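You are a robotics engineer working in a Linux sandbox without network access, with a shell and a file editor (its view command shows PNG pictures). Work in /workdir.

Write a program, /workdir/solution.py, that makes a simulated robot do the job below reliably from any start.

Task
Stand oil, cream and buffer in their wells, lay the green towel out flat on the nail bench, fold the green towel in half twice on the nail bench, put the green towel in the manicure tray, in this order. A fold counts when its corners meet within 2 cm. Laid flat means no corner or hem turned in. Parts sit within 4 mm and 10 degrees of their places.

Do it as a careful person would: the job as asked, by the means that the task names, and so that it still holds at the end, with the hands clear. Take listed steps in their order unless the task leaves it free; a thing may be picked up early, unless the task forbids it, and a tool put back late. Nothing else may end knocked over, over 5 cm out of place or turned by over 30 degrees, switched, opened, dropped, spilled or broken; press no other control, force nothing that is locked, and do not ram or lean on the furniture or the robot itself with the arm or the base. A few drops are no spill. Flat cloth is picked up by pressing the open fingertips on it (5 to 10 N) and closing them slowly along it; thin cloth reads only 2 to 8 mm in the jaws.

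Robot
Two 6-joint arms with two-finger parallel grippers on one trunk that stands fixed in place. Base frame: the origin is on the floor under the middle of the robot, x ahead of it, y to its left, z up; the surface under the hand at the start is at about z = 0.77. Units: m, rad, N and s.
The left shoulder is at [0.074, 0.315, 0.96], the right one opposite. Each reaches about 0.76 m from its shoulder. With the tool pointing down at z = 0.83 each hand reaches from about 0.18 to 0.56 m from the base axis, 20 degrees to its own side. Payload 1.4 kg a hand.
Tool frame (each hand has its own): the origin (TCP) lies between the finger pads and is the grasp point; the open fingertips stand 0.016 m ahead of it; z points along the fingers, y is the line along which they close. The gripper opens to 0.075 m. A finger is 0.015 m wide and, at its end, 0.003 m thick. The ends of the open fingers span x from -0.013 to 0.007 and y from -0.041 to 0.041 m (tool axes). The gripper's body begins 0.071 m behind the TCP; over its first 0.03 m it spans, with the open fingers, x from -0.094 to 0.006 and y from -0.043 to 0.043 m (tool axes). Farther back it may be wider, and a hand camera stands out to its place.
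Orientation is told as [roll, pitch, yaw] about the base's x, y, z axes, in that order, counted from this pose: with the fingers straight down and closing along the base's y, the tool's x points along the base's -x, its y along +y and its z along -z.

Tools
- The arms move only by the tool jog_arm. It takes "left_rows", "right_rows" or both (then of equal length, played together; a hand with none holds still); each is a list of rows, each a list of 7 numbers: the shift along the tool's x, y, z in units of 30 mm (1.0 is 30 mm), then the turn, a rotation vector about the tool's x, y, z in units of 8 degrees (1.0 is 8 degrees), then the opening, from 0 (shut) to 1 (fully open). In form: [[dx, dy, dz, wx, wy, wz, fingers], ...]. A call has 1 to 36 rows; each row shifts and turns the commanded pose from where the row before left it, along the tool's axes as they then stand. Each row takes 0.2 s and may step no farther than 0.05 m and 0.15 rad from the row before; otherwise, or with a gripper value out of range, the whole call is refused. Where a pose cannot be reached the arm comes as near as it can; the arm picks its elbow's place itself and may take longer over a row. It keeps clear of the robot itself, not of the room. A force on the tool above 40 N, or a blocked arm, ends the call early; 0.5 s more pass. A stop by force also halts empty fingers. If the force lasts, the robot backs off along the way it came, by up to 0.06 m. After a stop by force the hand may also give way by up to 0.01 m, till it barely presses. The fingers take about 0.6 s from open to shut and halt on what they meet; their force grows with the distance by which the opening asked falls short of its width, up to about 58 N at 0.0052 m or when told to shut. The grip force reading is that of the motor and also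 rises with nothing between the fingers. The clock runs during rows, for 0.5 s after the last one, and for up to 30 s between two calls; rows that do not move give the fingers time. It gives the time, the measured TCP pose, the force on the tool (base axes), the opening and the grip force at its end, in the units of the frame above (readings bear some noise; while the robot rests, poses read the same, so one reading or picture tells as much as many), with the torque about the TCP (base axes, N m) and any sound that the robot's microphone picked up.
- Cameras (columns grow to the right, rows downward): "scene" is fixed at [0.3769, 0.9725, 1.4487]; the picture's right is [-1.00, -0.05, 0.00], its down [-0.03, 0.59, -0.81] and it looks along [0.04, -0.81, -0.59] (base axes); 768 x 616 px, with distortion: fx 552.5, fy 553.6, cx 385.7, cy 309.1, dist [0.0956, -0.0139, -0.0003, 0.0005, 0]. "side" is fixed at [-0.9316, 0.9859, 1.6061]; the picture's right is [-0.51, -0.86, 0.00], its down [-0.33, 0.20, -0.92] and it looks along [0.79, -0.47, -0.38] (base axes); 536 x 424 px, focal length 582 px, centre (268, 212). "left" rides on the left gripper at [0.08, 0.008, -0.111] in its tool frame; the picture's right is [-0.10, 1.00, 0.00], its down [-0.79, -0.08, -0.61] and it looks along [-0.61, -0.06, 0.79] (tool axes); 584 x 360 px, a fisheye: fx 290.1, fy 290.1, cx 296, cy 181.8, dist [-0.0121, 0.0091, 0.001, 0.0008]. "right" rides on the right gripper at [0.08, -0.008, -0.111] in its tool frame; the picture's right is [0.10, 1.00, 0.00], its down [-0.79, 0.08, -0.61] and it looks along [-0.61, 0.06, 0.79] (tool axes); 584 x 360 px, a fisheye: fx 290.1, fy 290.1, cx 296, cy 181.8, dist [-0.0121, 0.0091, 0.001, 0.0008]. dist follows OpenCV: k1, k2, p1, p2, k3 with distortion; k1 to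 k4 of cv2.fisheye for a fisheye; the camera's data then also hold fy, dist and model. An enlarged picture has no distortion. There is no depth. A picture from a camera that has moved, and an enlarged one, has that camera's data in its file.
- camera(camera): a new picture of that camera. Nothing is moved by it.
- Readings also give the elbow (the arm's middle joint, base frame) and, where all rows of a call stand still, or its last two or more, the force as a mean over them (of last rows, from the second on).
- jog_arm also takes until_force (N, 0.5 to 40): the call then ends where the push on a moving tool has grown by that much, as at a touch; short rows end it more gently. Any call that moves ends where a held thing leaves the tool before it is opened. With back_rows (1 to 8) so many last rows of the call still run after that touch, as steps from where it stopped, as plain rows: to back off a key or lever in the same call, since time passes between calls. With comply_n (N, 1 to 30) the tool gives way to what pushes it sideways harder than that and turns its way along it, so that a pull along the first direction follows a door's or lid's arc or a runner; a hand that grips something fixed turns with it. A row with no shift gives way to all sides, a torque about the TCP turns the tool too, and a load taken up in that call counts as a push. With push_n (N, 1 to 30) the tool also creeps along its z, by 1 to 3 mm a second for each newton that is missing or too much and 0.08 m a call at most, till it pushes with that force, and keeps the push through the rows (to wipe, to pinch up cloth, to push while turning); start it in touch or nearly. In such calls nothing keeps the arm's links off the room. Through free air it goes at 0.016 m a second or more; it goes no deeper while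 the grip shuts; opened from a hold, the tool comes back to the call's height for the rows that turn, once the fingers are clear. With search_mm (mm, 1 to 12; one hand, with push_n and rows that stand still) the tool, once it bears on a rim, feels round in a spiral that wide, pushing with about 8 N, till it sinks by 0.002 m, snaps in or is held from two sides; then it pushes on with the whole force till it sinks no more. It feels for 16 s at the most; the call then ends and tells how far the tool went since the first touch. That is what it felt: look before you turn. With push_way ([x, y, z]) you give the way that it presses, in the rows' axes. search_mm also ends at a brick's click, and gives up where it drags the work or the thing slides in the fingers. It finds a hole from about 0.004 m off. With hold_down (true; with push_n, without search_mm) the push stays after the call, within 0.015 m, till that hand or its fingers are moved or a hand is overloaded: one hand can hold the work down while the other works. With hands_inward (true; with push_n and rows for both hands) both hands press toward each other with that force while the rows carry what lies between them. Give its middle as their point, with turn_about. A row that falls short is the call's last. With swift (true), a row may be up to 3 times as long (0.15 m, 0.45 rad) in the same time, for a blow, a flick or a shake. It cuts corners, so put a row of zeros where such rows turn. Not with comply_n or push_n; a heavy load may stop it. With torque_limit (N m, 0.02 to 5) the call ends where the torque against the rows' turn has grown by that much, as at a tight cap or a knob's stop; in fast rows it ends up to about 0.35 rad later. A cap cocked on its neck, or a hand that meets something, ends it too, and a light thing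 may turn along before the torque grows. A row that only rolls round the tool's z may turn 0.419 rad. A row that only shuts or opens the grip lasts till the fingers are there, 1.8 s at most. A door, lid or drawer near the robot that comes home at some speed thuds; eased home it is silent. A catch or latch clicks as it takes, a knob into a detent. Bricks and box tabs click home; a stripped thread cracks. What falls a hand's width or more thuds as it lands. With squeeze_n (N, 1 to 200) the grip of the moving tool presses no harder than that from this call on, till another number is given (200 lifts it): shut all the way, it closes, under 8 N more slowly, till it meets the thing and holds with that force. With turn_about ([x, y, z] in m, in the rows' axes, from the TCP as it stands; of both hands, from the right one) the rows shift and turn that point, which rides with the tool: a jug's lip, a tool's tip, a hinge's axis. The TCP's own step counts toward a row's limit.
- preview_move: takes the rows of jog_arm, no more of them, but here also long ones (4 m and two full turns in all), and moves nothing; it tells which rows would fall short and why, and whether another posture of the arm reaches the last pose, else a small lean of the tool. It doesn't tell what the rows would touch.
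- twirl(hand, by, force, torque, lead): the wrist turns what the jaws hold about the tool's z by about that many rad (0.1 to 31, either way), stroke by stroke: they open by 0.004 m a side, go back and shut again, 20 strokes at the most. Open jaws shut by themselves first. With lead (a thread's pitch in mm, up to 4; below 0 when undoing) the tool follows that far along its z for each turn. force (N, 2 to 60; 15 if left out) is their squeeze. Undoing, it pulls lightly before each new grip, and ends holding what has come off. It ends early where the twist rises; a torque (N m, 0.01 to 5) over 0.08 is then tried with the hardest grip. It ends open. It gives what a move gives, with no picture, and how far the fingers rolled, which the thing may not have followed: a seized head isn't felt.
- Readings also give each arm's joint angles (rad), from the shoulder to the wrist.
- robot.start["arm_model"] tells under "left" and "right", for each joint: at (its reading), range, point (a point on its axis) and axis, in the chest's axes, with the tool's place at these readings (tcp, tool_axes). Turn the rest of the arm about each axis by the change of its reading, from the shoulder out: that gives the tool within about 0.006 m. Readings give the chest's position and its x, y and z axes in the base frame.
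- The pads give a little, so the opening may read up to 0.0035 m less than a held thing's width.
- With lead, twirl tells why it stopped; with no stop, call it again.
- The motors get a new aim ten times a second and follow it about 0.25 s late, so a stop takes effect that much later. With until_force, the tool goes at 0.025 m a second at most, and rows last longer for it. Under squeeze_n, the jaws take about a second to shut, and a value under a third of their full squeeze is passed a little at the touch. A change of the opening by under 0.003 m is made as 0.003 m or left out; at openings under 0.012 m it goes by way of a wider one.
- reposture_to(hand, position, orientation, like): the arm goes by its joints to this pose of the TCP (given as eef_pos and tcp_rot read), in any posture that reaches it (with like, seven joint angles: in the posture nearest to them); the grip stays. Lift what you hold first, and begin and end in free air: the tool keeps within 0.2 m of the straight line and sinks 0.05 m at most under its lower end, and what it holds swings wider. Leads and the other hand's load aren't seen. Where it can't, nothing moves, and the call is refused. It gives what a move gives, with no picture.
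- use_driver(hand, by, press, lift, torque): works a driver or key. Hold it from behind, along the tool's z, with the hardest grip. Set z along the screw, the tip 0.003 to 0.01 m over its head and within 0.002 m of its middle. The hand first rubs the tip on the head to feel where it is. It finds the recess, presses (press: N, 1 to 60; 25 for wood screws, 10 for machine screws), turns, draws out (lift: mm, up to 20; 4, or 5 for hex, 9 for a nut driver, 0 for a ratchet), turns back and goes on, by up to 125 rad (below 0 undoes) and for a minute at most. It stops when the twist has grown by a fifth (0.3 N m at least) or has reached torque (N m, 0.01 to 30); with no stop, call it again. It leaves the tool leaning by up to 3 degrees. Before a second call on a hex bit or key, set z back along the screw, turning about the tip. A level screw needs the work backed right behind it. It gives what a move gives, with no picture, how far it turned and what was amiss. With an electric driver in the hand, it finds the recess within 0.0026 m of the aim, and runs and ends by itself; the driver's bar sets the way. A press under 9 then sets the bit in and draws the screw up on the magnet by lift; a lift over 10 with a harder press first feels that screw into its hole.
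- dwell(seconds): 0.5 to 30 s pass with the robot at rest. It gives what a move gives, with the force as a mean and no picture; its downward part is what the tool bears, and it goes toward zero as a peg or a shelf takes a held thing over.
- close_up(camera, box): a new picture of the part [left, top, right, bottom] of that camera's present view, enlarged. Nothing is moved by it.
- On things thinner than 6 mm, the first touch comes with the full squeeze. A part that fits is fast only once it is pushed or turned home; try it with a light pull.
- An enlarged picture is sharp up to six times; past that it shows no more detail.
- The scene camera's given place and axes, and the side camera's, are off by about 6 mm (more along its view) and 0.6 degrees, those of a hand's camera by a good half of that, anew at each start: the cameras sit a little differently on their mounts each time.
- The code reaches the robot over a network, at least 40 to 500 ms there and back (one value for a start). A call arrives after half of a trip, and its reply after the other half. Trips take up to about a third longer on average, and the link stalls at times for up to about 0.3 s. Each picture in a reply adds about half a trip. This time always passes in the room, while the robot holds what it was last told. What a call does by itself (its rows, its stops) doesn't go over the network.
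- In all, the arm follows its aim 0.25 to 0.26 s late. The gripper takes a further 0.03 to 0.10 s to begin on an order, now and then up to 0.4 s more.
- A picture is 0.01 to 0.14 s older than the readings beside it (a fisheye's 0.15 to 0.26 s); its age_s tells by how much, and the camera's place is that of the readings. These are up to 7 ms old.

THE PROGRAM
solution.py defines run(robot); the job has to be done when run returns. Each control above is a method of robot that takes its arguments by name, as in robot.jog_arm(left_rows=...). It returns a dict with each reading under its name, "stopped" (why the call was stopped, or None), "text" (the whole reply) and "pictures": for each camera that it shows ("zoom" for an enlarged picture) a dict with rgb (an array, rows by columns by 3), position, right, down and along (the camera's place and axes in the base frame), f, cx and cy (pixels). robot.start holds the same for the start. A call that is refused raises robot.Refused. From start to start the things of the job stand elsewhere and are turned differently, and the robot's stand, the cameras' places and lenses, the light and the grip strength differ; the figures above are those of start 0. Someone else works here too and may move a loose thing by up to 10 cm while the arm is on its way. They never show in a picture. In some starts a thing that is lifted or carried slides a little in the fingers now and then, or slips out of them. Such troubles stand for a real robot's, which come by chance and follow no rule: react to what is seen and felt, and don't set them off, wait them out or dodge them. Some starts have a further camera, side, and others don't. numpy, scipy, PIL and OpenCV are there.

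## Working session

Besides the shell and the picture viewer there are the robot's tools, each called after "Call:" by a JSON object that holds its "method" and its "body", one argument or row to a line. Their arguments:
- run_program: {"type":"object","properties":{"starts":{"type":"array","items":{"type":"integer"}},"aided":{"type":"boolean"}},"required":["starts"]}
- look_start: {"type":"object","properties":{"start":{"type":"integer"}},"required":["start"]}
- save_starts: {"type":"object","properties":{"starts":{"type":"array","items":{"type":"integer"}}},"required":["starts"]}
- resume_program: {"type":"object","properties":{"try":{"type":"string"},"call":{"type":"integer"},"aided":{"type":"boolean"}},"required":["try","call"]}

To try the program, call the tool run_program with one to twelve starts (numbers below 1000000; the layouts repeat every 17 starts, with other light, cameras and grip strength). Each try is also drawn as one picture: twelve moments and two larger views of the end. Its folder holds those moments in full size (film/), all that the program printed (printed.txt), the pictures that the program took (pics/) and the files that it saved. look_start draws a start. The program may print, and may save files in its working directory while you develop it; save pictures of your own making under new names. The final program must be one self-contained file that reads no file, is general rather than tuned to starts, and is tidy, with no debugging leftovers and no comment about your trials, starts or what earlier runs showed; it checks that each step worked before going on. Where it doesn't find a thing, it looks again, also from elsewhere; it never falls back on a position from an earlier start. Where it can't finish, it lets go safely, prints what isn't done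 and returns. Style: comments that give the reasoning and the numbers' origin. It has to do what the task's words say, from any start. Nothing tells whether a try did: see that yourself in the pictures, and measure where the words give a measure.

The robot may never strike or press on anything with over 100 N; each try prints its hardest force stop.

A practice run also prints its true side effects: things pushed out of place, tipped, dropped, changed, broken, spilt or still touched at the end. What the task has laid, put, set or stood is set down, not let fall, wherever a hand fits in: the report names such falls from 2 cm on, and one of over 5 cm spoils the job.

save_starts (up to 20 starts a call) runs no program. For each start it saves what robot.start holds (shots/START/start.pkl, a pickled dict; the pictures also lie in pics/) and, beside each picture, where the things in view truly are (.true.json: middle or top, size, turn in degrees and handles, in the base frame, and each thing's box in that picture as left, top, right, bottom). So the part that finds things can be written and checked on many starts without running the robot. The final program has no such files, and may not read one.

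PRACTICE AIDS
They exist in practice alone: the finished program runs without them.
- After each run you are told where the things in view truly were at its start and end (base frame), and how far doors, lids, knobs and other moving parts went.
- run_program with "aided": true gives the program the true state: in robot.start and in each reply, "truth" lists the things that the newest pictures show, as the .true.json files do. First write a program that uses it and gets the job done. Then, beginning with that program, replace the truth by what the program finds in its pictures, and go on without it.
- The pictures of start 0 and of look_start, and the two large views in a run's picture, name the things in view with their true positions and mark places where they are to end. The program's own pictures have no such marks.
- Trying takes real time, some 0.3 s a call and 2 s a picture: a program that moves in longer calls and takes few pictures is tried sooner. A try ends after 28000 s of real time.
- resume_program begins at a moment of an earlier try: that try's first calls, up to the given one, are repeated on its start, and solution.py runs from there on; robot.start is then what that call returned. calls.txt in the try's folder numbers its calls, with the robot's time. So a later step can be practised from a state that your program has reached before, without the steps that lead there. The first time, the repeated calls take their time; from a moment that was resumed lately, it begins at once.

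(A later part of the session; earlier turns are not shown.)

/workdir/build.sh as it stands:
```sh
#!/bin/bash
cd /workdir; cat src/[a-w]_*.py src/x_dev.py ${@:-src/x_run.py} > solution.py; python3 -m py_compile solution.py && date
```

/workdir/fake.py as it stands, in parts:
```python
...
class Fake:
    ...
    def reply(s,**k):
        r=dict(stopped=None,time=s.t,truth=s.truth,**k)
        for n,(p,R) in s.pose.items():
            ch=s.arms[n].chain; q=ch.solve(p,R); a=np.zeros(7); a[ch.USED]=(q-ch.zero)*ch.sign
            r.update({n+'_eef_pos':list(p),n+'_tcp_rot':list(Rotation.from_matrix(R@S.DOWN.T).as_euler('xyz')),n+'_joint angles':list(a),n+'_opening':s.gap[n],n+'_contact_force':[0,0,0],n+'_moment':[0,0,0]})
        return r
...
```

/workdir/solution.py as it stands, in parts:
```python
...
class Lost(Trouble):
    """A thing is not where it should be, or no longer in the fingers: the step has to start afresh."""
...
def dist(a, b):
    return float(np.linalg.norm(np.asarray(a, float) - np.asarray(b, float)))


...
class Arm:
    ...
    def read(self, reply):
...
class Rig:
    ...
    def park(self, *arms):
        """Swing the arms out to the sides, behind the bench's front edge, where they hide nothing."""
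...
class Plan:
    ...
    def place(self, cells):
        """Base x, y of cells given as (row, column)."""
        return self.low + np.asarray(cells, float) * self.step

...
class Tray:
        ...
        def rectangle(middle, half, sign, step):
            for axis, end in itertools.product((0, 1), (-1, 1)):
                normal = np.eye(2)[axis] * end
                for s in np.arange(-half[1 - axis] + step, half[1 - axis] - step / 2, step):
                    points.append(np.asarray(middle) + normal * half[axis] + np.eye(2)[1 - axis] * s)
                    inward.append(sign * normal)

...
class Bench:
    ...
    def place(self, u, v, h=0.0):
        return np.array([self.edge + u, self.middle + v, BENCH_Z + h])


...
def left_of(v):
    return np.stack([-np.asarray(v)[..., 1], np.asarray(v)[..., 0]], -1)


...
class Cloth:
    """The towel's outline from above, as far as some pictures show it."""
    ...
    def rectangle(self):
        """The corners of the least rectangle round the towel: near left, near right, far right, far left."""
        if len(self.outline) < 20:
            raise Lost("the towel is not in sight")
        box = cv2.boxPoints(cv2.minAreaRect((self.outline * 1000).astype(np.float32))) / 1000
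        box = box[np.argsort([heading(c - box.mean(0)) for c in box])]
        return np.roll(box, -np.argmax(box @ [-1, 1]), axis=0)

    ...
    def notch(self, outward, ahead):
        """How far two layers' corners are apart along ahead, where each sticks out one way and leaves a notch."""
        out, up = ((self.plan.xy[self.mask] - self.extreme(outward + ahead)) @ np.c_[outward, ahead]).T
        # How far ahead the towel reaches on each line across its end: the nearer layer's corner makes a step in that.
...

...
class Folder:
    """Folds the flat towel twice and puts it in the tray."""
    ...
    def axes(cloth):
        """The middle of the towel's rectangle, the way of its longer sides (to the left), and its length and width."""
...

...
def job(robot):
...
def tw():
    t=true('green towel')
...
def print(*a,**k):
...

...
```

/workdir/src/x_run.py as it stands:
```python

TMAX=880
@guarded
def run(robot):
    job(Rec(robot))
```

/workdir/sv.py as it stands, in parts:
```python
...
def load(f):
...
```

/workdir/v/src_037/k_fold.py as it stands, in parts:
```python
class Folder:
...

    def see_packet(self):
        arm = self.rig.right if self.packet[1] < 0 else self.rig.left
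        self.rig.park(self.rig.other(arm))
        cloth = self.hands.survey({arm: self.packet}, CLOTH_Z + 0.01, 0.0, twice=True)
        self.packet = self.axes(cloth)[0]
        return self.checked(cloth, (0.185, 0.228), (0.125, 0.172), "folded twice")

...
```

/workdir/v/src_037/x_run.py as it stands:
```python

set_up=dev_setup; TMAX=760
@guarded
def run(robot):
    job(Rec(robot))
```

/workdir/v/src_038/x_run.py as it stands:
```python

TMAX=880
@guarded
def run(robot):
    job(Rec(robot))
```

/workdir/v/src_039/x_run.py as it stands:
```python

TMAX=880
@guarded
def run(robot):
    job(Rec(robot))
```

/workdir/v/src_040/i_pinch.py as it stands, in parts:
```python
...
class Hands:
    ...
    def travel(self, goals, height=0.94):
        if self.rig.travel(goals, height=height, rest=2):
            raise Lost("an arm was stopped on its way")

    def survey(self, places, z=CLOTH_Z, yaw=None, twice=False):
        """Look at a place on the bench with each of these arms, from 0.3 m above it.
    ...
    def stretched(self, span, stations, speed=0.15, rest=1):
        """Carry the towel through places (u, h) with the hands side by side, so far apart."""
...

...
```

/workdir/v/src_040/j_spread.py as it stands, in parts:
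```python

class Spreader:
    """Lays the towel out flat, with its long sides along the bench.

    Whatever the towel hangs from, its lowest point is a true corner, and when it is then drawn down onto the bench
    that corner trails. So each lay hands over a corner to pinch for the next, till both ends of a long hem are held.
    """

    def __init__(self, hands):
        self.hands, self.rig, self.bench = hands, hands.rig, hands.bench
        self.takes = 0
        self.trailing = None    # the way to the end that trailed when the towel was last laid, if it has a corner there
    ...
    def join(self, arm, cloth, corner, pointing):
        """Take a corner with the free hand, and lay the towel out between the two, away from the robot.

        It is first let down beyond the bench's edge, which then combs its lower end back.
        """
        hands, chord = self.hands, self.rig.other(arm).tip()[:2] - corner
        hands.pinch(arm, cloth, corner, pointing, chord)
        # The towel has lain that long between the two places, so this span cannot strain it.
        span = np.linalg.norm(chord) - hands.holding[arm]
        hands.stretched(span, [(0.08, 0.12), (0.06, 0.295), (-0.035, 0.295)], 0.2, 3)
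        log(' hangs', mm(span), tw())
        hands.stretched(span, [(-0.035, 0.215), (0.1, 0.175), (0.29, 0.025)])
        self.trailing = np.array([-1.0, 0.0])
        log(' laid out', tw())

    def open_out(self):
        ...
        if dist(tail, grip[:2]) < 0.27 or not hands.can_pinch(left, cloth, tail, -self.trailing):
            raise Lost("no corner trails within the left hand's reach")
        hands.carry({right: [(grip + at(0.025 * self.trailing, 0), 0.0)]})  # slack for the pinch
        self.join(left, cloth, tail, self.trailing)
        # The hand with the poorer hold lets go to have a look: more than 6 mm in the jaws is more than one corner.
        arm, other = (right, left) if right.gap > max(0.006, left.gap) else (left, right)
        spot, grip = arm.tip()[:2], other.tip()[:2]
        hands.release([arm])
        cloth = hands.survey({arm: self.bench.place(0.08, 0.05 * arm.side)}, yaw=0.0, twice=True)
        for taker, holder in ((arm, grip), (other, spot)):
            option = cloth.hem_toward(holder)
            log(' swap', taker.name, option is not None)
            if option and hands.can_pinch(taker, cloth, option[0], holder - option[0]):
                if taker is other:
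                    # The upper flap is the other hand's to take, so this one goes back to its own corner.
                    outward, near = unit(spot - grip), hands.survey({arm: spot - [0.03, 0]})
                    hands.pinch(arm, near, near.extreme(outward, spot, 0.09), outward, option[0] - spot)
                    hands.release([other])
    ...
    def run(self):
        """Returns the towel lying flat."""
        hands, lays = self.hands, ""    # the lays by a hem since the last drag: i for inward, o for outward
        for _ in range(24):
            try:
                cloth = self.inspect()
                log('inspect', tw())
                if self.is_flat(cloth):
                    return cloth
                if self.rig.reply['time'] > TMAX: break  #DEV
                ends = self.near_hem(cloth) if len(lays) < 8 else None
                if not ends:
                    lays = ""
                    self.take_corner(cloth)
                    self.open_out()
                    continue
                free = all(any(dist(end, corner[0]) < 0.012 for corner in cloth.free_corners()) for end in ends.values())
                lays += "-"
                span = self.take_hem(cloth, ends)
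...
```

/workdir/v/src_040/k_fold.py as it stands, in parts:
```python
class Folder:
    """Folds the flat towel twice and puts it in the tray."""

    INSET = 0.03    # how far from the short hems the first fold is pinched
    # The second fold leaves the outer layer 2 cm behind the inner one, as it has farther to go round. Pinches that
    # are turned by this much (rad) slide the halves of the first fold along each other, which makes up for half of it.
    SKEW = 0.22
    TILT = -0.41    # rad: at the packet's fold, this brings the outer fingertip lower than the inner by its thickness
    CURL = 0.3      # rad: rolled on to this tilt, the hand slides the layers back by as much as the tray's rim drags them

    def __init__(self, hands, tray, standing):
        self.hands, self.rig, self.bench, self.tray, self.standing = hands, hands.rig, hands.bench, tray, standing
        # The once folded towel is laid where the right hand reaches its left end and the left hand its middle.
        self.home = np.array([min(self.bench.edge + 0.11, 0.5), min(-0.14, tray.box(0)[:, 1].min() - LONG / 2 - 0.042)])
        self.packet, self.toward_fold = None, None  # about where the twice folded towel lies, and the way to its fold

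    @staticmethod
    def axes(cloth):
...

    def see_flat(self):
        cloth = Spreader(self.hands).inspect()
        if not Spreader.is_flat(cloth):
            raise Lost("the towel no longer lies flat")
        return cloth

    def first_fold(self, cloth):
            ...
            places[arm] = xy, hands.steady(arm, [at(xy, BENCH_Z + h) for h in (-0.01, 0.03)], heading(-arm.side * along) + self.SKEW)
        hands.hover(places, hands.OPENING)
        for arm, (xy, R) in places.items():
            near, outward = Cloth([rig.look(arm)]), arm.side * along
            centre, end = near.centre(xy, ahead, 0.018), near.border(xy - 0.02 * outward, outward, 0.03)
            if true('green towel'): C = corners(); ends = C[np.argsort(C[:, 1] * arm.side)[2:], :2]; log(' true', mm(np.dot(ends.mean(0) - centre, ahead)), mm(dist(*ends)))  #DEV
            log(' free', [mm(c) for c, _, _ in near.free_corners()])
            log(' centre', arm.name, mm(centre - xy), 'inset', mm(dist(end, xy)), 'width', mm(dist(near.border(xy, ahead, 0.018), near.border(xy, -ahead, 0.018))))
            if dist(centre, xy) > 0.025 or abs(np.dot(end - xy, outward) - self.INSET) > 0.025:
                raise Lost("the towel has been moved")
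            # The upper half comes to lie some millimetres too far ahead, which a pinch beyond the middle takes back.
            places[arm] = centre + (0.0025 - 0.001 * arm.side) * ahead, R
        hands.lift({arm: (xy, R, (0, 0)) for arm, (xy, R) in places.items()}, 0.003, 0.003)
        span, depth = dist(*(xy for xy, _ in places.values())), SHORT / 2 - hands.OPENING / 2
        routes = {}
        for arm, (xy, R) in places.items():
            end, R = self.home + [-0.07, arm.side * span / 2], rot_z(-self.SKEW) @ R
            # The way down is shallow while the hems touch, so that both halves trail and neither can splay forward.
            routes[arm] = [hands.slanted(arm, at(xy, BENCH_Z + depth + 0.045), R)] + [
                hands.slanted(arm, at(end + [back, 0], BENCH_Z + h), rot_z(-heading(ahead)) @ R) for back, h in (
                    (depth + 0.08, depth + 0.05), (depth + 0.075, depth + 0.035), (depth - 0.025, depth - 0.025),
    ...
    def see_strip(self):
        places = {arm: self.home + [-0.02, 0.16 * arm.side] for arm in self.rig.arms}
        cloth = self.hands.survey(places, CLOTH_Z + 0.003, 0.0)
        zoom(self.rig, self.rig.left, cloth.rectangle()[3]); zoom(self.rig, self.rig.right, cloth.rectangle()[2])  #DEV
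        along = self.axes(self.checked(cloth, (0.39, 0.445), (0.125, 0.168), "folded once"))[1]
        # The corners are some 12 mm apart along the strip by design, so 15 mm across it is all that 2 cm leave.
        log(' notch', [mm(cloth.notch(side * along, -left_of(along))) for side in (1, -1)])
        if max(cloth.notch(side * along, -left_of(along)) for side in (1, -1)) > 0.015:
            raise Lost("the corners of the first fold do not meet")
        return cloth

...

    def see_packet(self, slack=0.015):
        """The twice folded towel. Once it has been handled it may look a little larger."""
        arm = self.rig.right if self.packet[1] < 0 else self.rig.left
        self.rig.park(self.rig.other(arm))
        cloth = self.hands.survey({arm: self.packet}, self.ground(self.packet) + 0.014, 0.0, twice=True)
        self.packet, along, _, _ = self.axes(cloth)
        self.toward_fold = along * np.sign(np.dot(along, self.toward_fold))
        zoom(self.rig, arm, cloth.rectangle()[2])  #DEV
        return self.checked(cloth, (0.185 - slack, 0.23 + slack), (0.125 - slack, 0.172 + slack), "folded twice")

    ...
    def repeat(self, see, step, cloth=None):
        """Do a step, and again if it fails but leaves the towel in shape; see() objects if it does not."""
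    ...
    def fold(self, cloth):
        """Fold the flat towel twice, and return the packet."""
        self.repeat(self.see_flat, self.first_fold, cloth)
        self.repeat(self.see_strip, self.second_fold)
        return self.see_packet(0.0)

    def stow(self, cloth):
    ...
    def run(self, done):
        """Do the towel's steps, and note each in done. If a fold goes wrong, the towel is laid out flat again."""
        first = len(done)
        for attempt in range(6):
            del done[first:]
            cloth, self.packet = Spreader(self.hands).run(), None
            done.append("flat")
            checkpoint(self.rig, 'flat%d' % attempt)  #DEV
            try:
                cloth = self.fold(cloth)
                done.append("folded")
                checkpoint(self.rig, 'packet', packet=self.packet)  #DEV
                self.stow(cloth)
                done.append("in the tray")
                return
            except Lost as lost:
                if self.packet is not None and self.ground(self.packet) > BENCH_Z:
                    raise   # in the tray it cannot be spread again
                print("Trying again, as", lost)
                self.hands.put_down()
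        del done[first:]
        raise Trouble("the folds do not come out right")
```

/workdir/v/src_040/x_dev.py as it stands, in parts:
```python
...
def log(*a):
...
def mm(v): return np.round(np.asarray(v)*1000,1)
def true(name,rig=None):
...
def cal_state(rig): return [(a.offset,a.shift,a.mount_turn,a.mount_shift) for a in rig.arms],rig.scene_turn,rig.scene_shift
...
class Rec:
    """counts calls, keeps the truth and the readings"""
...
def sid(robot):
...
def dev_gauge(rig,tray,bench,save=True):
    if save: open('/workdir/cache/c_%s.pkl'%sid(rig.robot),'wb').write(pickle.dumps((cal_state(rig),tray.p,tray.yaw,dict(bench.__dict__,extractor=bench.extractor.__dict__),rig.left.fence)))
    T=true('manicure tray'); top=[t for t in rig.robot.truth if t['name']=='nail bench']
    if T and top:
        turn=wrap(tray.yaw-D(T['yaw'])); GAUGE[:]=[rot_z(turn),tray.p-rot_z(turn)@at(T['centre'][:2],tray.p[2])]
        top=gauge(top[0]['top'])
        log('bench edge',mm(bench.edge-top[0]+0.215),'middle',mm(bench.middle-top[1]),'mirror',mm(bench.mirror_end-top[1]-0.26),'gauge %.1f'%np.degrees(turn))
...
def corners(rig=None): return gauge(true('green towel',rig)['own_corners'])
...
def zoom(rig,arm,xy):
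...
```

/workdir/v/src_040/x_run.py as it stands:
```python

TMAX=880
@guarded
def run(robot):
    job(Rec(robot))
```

View /workdir/v/a.png

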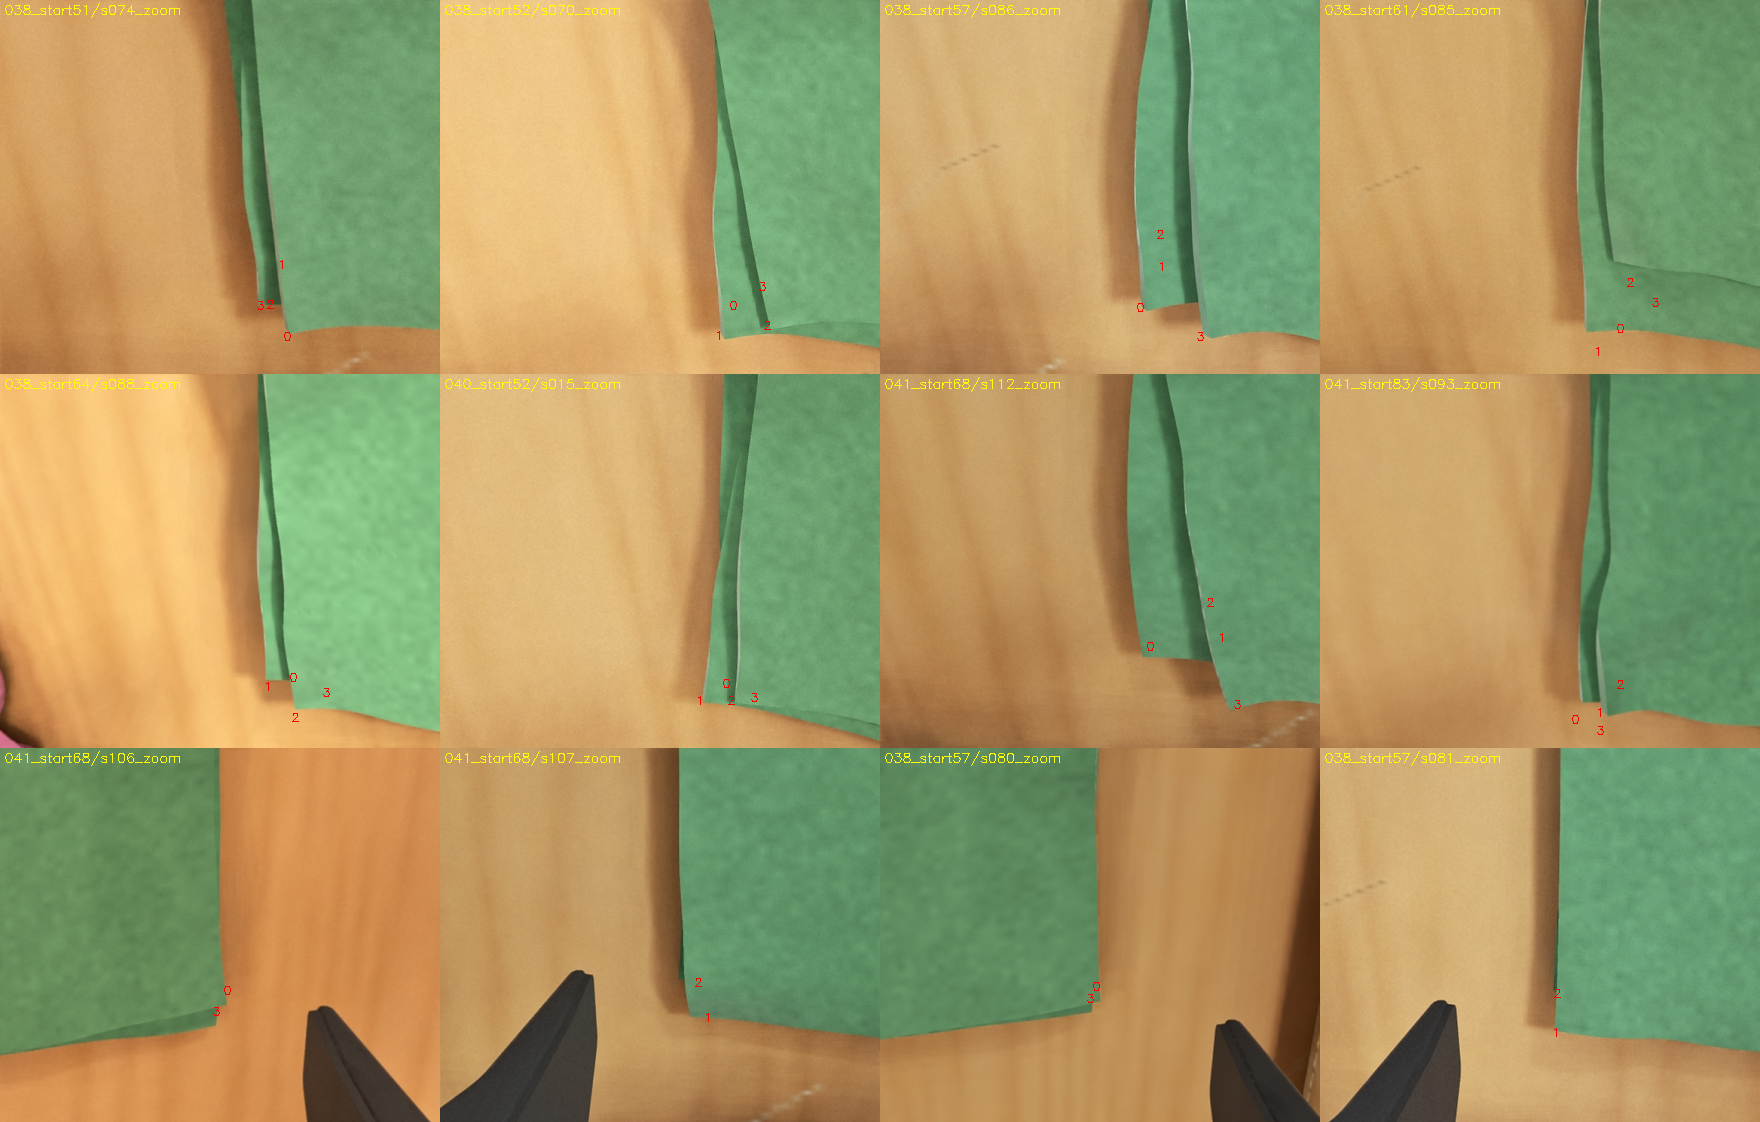

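```bash
cd /workdir && cat > t_p.py <<'E'
import re,glob,sys,itertools
from sv import *
import solution as S
def packets(pats):
  for r in sorted(sum((glob.glob('runs/'+p) for p in pats),[])):
    fs=sorted(glob.glob(r+'/s[0-9]*.pkl')); tags=[f.split('/')[-1][5:-4] for f in fs]; last=-9
    for k,t in enumerate(tags):
        if t!='survey' or k+1>=len(fs) or tags[k+1]!='survey' or k==last+1: continue
        d=pickle.load(open(fs[k+1],'rb')); tw=d['towel']
        if not tw or not 0.24<tw['lies_open']<0.3: continue
        C=np.array(tw['own_corners'])@d['gauge'][0].T+d['gauge'][1]
        if max(S.dist(a[:2],b[:2]) for a in C for b in C)>0.07: continue
        vs=[load(fs[k]),load(fs[k+1])]
        if vs[0].d['cam']!=vs[1].d['cam']: continue
        last=k
        yield r[5:],k,vs,(load(fs[k+2]) if k+2<len(fs) and tags[k+2]=='zoom' else None),C
if __name__=='__main__':
  for r,k,vs,zm,C in packets(['03[5-9]_*','04*']):
    tray=C[0,1]>0.05
    if tray: continue
    c=S.Cloth(vs,S.BENCH_Z+0.014+0.006*tray); mid,along,L,W=S.Folder.axes(c); m=C[:,:2].mean(0)-mid
    out=along*np.sign(along@m); ah=S.left_of(out)*np.sign(S.left_of(out)@m)
    own=(c.outline-mid)@np.c_[out,ah]; ws=[]
    for a,b in ((0.06,0.09),(-0.07,-0.03)):
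        q=(own[:,0]>a)&(own[:,0]<b); ws.append(np.median(own[q&(own[:,1]>0),1])-np.median(own[q&(own[:,1]<0),1]))
    for a,b in ((0.02,0.05),(-0.05,-0.02)):
        q=(own[:,1]>a)&(own[:,1]<b); ws.append(np.median(own[q&(own[:,0]>0),0])-np.median(own[q&(own[:,0]<0),0]))
    P=(C[:,:2]@np.c_[out,ah])*1000; o=np.argsort(C[:,2]); b=o[0]; order=[b,3-b,(3-b)^1,b^1]; P=P[order]-P[order].max(0)
    D=lambda i,j:np.linalg.norm(P[i]-P[j])
    print(r,k,'all %4.1f mirror %4.1f'%(max(D(i,j) for i in range(4) for j in range(4)),max(D(0,1),D(1,2),D(2,3),D(0,3))),'| L %.0f W %.0f fill %.3f'%(L*1e3,W*1e3,c.area/L/W),'w,l',np.round(np.array(ws)*1000).astype(int),'notch %.0f %.0f'%(1000*c.notch(out,ah),1000*c.notch(ah,out)),'|',np.round(P).astype(int).tolist(),'z',np.round(C[order,2]*1000-770).astype(int))
E
python3 t_p.py
```

```text
037_start17 87 all 19.0 mirror 18.4 | L 212 W 138 fill 0.938 w,l [131 133 210 200] notch 3 2 | [[-17, -16], [-12, 0], [0, -10], [-16, -18]] z [ 3  6 15 30]
037_start17 91 all 21.6 mirror 21.6 | L 209 W 133 fill 0.959 w,l [130 130 207 196] notch 2 2 | [[-17, -16], [-13, 0], [0, -9], [-20, -17]] z [ 3  6 15 30]
037_start17 95 all 24.0 mirror 24.0 | L 208 W 134 fill 0.959 w,l [128 132 205 199] notch 3 3 | [[-16, -17], [-12, 0], [0, -12], [-23, -18]] z [ 3  6 16 30]
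037_start20 81 all 34.0 mirror 23.4 | L 218 W 144 fill 0.938 w,l [140 137 214 206] notch 3 25 | [[-7, -10], [-26, 0], [-15, -21], [0, -22]] z [ 7  8 22 22]
037_start20 85 all 34.4 mirror 23.8 | L 217 W 144 fill 0.920 w,l [141 135 213 202] notch 4 18 | [[-7, -10], [-25, 0], [-15, -21], [0, -23]] z [ 7  8 22 22]
037_start20 89 all 34.9 mirror 23.1 | L 218 W 147 fill 0.910 w,l [142 136 213 202] notch 3 18 | [[-7, -11], [-26, 0], [-16, -21], [0, -23]] z [ 7  8 22 22]
037_start31 83 all 23.8 mirror 21.2 | L 213 W 144 fill 0.934 w,l [136 136 209 203] notch 10 11 | [[-24, -10], [-17, 0], [0, -13], [-14, -5]] z [ 3  9 19 20]
037_start31 87 all 23.4 mirror 21.4 | L 212 W 142 fill 0.937 w,l [137 134 207 200] notch 13 13 | [[-23, -10], [-16, 0], [0, -14], [-15, -4]] z [ 3  9 19 21]
037_start31 91 all 22.8 mirror 19.8 | L 214 W 139 fill 0.935 w,l [136 133 208 198] notch 13 15 | [[-23, -10], [-14, 0], [0, -14], [-17, -4]] z [ 3  9 19 22]
037_start32 77 all 19.0 mirror 19.0 | L 216 W 143 fill 0.948 w,l [135 138 211 210] notch 4 2 | [[-19, -2], [0, 0], [-4, -2], [-1, -8]] z [ 3  5 16 20]
037_start32 81 all 18.9 mirror 18.9 | L 211 W 142 fill 0.939 w,l [136 136 206 200] notch 3 3 | [[-18, -2], [0, 0], [-4, -2], [0, -8]] z [ 3  5 16 20]
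037_start32 85 all 18.2 mirror 18.2 | L 211 W 141 fill 0.949 w,l [136 135 204 202] notch 2 1 | [[-18, -2], [0, 0], [-4, -2], [-2, -9]] z [ 3  6 16 21]
038_start51 67 all 15.8 mirror 15.8 | L 205 W 140 fill 0.974 w,l [135 136 203 203] notch 9 8 | [[-5, -15], [0, 0], [-1, -8], [-12, -4]] z [ 3  5 19 30]
038_start52 64 all 16.8 mirror 16.8 | L 214 W 150 fill 0.926 w,l [143 138 209 209] notch -0 1 | [[-9, -10], [-1, -5], [0, 0], [-15, -7]] z [ 4 12 24 23]
038_start57 78 all 27.7 mirror 27.7 | L 212 W 159 fill 0.934 w,l [152 149 209 202] notch 13 20 | [[-1, -20], [-3, -11], [0, -5], [-20, 0]] z [ 3  8 25 30]
038_start61 77 all 31.3 mirror 31.3 | L 215 W 146 fill 0.940 w,l [142 137 213 203] notch -0 0 | [[-15, -11], [-4, -1], [0, 0], [-12, -29]] z [ 3  8 22 22]
038_start64 78 all 17.2 mirror 13.6 | L 213 W 145 fill 0.963 w,l [140 141 210 205] notch 10 8 | [[-15, -2], [-5, -9], [0, -10], [-9, 0]] z [ 3  8 19 20]
039_start52 22 all 22.5 mirror 22.5 | L 216 W 148 fill 0.938 w,l [143 140 211 207] notch -0 0 | [[-11, -6], [-1, -4], [0, 0], [-11, -20]] z [ 4 11 25 23]
040_start52 12 all 14.8 mirror 11.2 | L 215 W 145 fill 0.950 w,l [139 141 211 204] notch 1 1 | [[-14, 0], [-5, -6], [0, -5], [-11, -9]] z [ 6 10 23 25]
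041_start68 104 all 32.7 mirror 32.7 | L 222 W 154 fill 0.911 w,l [148 148 220 204] notch 1 26 | [[-18, -26], [-22, -15], [0, -13], [-30, 0]] z [ 3  7 14 25]
041_start83 86 all 12.2 mirror 12.2 | L 214 W 144 fill 0.945 w,l [137 139 211 205] notch 4 2 | [[-9, -11], [-3, 0], [0, -8], [-10, -10]] z [ 3  6 25 32]
```

```bash
cd /workdir && cp -r src v/src_041 && python3 - <<'E'
def rep(f,a,b):
    s=open('src/'+f).read(); assert s.count(a)==1,(f,a,s.count(a)); open('src/'+f,'w').write(s.replace(a,b))
rep('i_pinch.py','''        if self.rig.travel(goals, height=height, rest=2):
            raise Lost("an arm was stopped on its way")
''','''        """Take free hands to poses. An arm that is stopped on the way sets out again from its parking place."""
        if self.rig.travel(goals, height=height, rest=2):
            self.rig.park(*goals)
            if self.rig.travel(goals, rest=2):
                raise Lost("an arm was stopped on its way")
''')
rep('j_spread.py','''(0.1, 0.175), (0.29, 0.025)])''','''(0.1, 0.175), (np.clip(0.615 - self.bench.edge, 0.25, 0.29), 0.025)])''')
rep('j_spread.py','''        hands.stretched(span, [(-0.035, 0.215)''','''        # The flaps trail by 0.2 m; on a distant bench the hands stop sooner, so that they can still reach their corners.
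        hands.stretched(span, [(-0.035, 0.215)''')
rep('j_spread.py','''        cloth = hands.survey({arm: self.bench.place(0.08, 0.05 * arm.side)}, yaw=0.0, twice=True)
''','''        aside = max(0.05, 0.22 - dist(spot, grip) / 2)  # the hands keep 0.22 m apart
        cloth = hands.survey({arm: self.bench.place(0.08, aside * arm.side)}, yaw=0.0, twice=True)
''')
rep('j_spread.py','''        for _ in range(24):
''','''        for _ in range(40):
''')
rep('j_spread.py','''                if self.rig.reply['time'] > TMAX: break  #DEV
''','''                if self.rig.reply["time"] > PATIENCE:
                    break
                if overdue(): break  #DEV
''')
rep('j_spread.py','''

class Spreader:''','''

PATIENCE = 3600     # s of the robot's time, after which no new attempt on the towel is begun


class Spreader:''')
rep('k_fold.py','SKEW = 0.22','SKEW = 0.24')
rep('k_fold.py','''            if dist(centre, xy) > 0.025 or''','''            if dist(centre, xy) > 0.012 or''')
rep('k_fold.py','''            # The upper half comes to lie some millimetres too far ahead, which a pinch beyond the middle takes back.
            places[arm] = centre + (0.0025 - 0.001 * arm.side) * ahead, R
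''','''            # The corners end up apart by twice the pinch's error, so the far and the near look are averaged.
            places[arm] = (centre + xy) / 2, R
''')
rep('k_fold.py','''        self.packet, self.toward_fold = None, None  # about where the twice folded towel lies, and the way to its fold
''','''        self.packet, self.toward_fold = None, None  # about where the twice folded towel lies, and the way to its fold
        self.neat = True    # whether the corners have met so far
''')
rep('k_fold.py','''    def see_flat(self):''','''    def require(self, neat, which):
        """Reject a fold whose corners do not meet, as long as there is time to lay the towel out and begin again."""
        if not neat and self.rig.reply["time"] < PATIENCE - 300:
          if not overdue(-700):  #DEV
            raise Lost("the corners of the %s fold do not meet" % which)
        self.neat = self.neat and neat

    def see_flat(self):''')
rep('k_fold.py','''        if max(cloth.notch(side * along, -left_of(along)) for side in (1, -1)) > 0.015:
            raise Lost("the corners of the first fold do not meet")
''','''        self.require(max(cloth.notch(side * along, -left_of(along)) for side in (1, -1)) < 0.015, "first")
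''')
rep('k_fold.py','''    def see_packet(self, slack=0.015):
        """The twice folded towel. Once it has been handled it may look a little larger."""
''','''    def see_packet(self):
''')
rep('k_fold.py','''(0.185 - slack, 0.23 + slack), (0.125 - slack, 0.172 + slack)''','''(0.17, 0.25), (0.11, 0.19)''')
rep('k_fold.py','''        self.repeat(self.see_flat, self.first_fold, cloth)
        self.repeat(self.see_strip, self.second_fold)
        return self.see_packet(0.0)
''','''        self.neat = True
        self.repeat(self.see_flat, self.first_fold, cloth)
        self.repeat(self.see_strip, self.second_fold)
        cloth = self.see_packet()
        outward, ahead, (_, _, length, width) = -self.toward_fold, -left_of(self.toward_fold), self.axes(cloth)
        log(' notch', mm(cloth.notch(outward, ahead)), mm(cloth.notch(ahead, outward)))
        # A neat packet measures 0.214 by 0.145 m. A layer that is out of line makes it larger, or notches its corner.
        self.require(length < 0.222 and width < 0.155
                     and max(cloth.notch(outward, ahead), cloth.notch(ahead, outward)) < 0.016, "second")
        return cloth
''')
rep('k_fold.py','''        for attempt in range(6):''','''        for attempt in range(12):''')
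rep('k_fold.py','''                done.append("folded")
''','''                if self.neat:
                    done.append("folded")
''')
rep('k_fold.py','''zoom(self.rig, self.rig.left, cloth.rectangle()[3]); zoom(self.rig, self.rig.right, cloth.rectangle()[2])  #DEV''','''pass  #DEV''')
rep('x_dev.py','''    if save: open('/workdir/cache/c_%s.pkl'%sid(rig.robot),'wb').write(pickle.dumps((cal_state(rig),tray.p,tray.yaw,dict(bench.__dict__,extractor=bench.extractor.__dict__),rig.left.fence)))
''','')
open('src/x_run.py','w').write('''
CAP=3000
def overdue(more=0): return bool(true('green towel')) and time.time()-T0>CAP+more
@guarded
def run(robot):
    job(Rec(robot))
''')
E
./build.sh && python3 undef.py solution.py; sed -i "s/^EXP=int/S.overdue=lambda more=0:False\nEXP=int/" fake.py; python3 fake.py fold 0 9 10 15 & EXP=0 python3 fake.py spread 5 16 | cut -c1-600; wait; grep -n "def rect" fake.py
```

```text
attr? bench __dict__ 2336
attr? bench __dict__ 2342
start 0 in False   again Lost("a place is out of the left arm's reach") [('into_tray', 2114), ('least_lean', 1648)]
  lean [[0, 24], [14, 48], [14, 30]] ['lean 0.12 [0.22 0.3 ] 16.0 69.7']  ext (17, 'r', [0.13, -0.36, 0.03])  time 115
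start 9 in True  lean [[0, 30], [22, 50], [19, 31]] ['lean 0.33 [0.32 0.3 ] 16.2 69.7', 'lean 0.00 [0.  0.3] 16.2 66.8']  tray (7, 'l', [0.12, 0.44, 0.02])  time 120
start 10 in True  lean [[0, 34], [28, 52], [26, 35]] ['lean 0.45 [0.45 0.3 ] 16.2 69.7', 'lean 0.03 [0.02 0.3 ] 16.2 66.7']  tray (7, 'l', [0.12, 0.43, 0.02])  time 123
start 15 in True  lean [[0, 15], [14, 48], [2, 24]] ['lean 0.00 [0.  0.3] 16.2 69.7', 'lean 0.00 [0.  0.3] 16.2 66.7']  ext (16, 'r', [0.13, -0.19, 0.03])  tray (8, 'l', [0.12, 0.44, 0.02])  time 115
start 5  flat True  ['345.0 [6, 6]', 'in 345.0 [40, 40]']  ext (14, 'r', [0.13, -0.35, 0.04])  time 326
start 16  flat True  ['345.0 [12, 12]', 'in 345.0 [63, 63]']  ext (16, 'r', [0.12, -0.34, 0.03])  time 343
65:def rect(x0,x1,y0,y1): return np.array([[x0,y0],[x1,y0],[x1,y1],[x0,y1]])
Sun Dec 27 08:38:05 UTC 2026
```

```bash
cd /workdir && sed -i 's/^CAP=3000/CAP=2800/' src/x_run.py && ./build.sh && cp -r src v/src_042 && tail -7 solution.py
```

```text
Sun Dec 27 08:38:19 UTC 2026
    TAG.append('side'); rig.look(None,[arm.tip()+[a,b,c] for a in (-r,r) for b in (-r,r/2) for c in (-0.02,0.03)])

CAP=2800
def overdue(more=0): return bool(true('green towel')) and time.time()-T0>CAP+more
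@guarded
def run(robot):
    job(Rec(robot))
```

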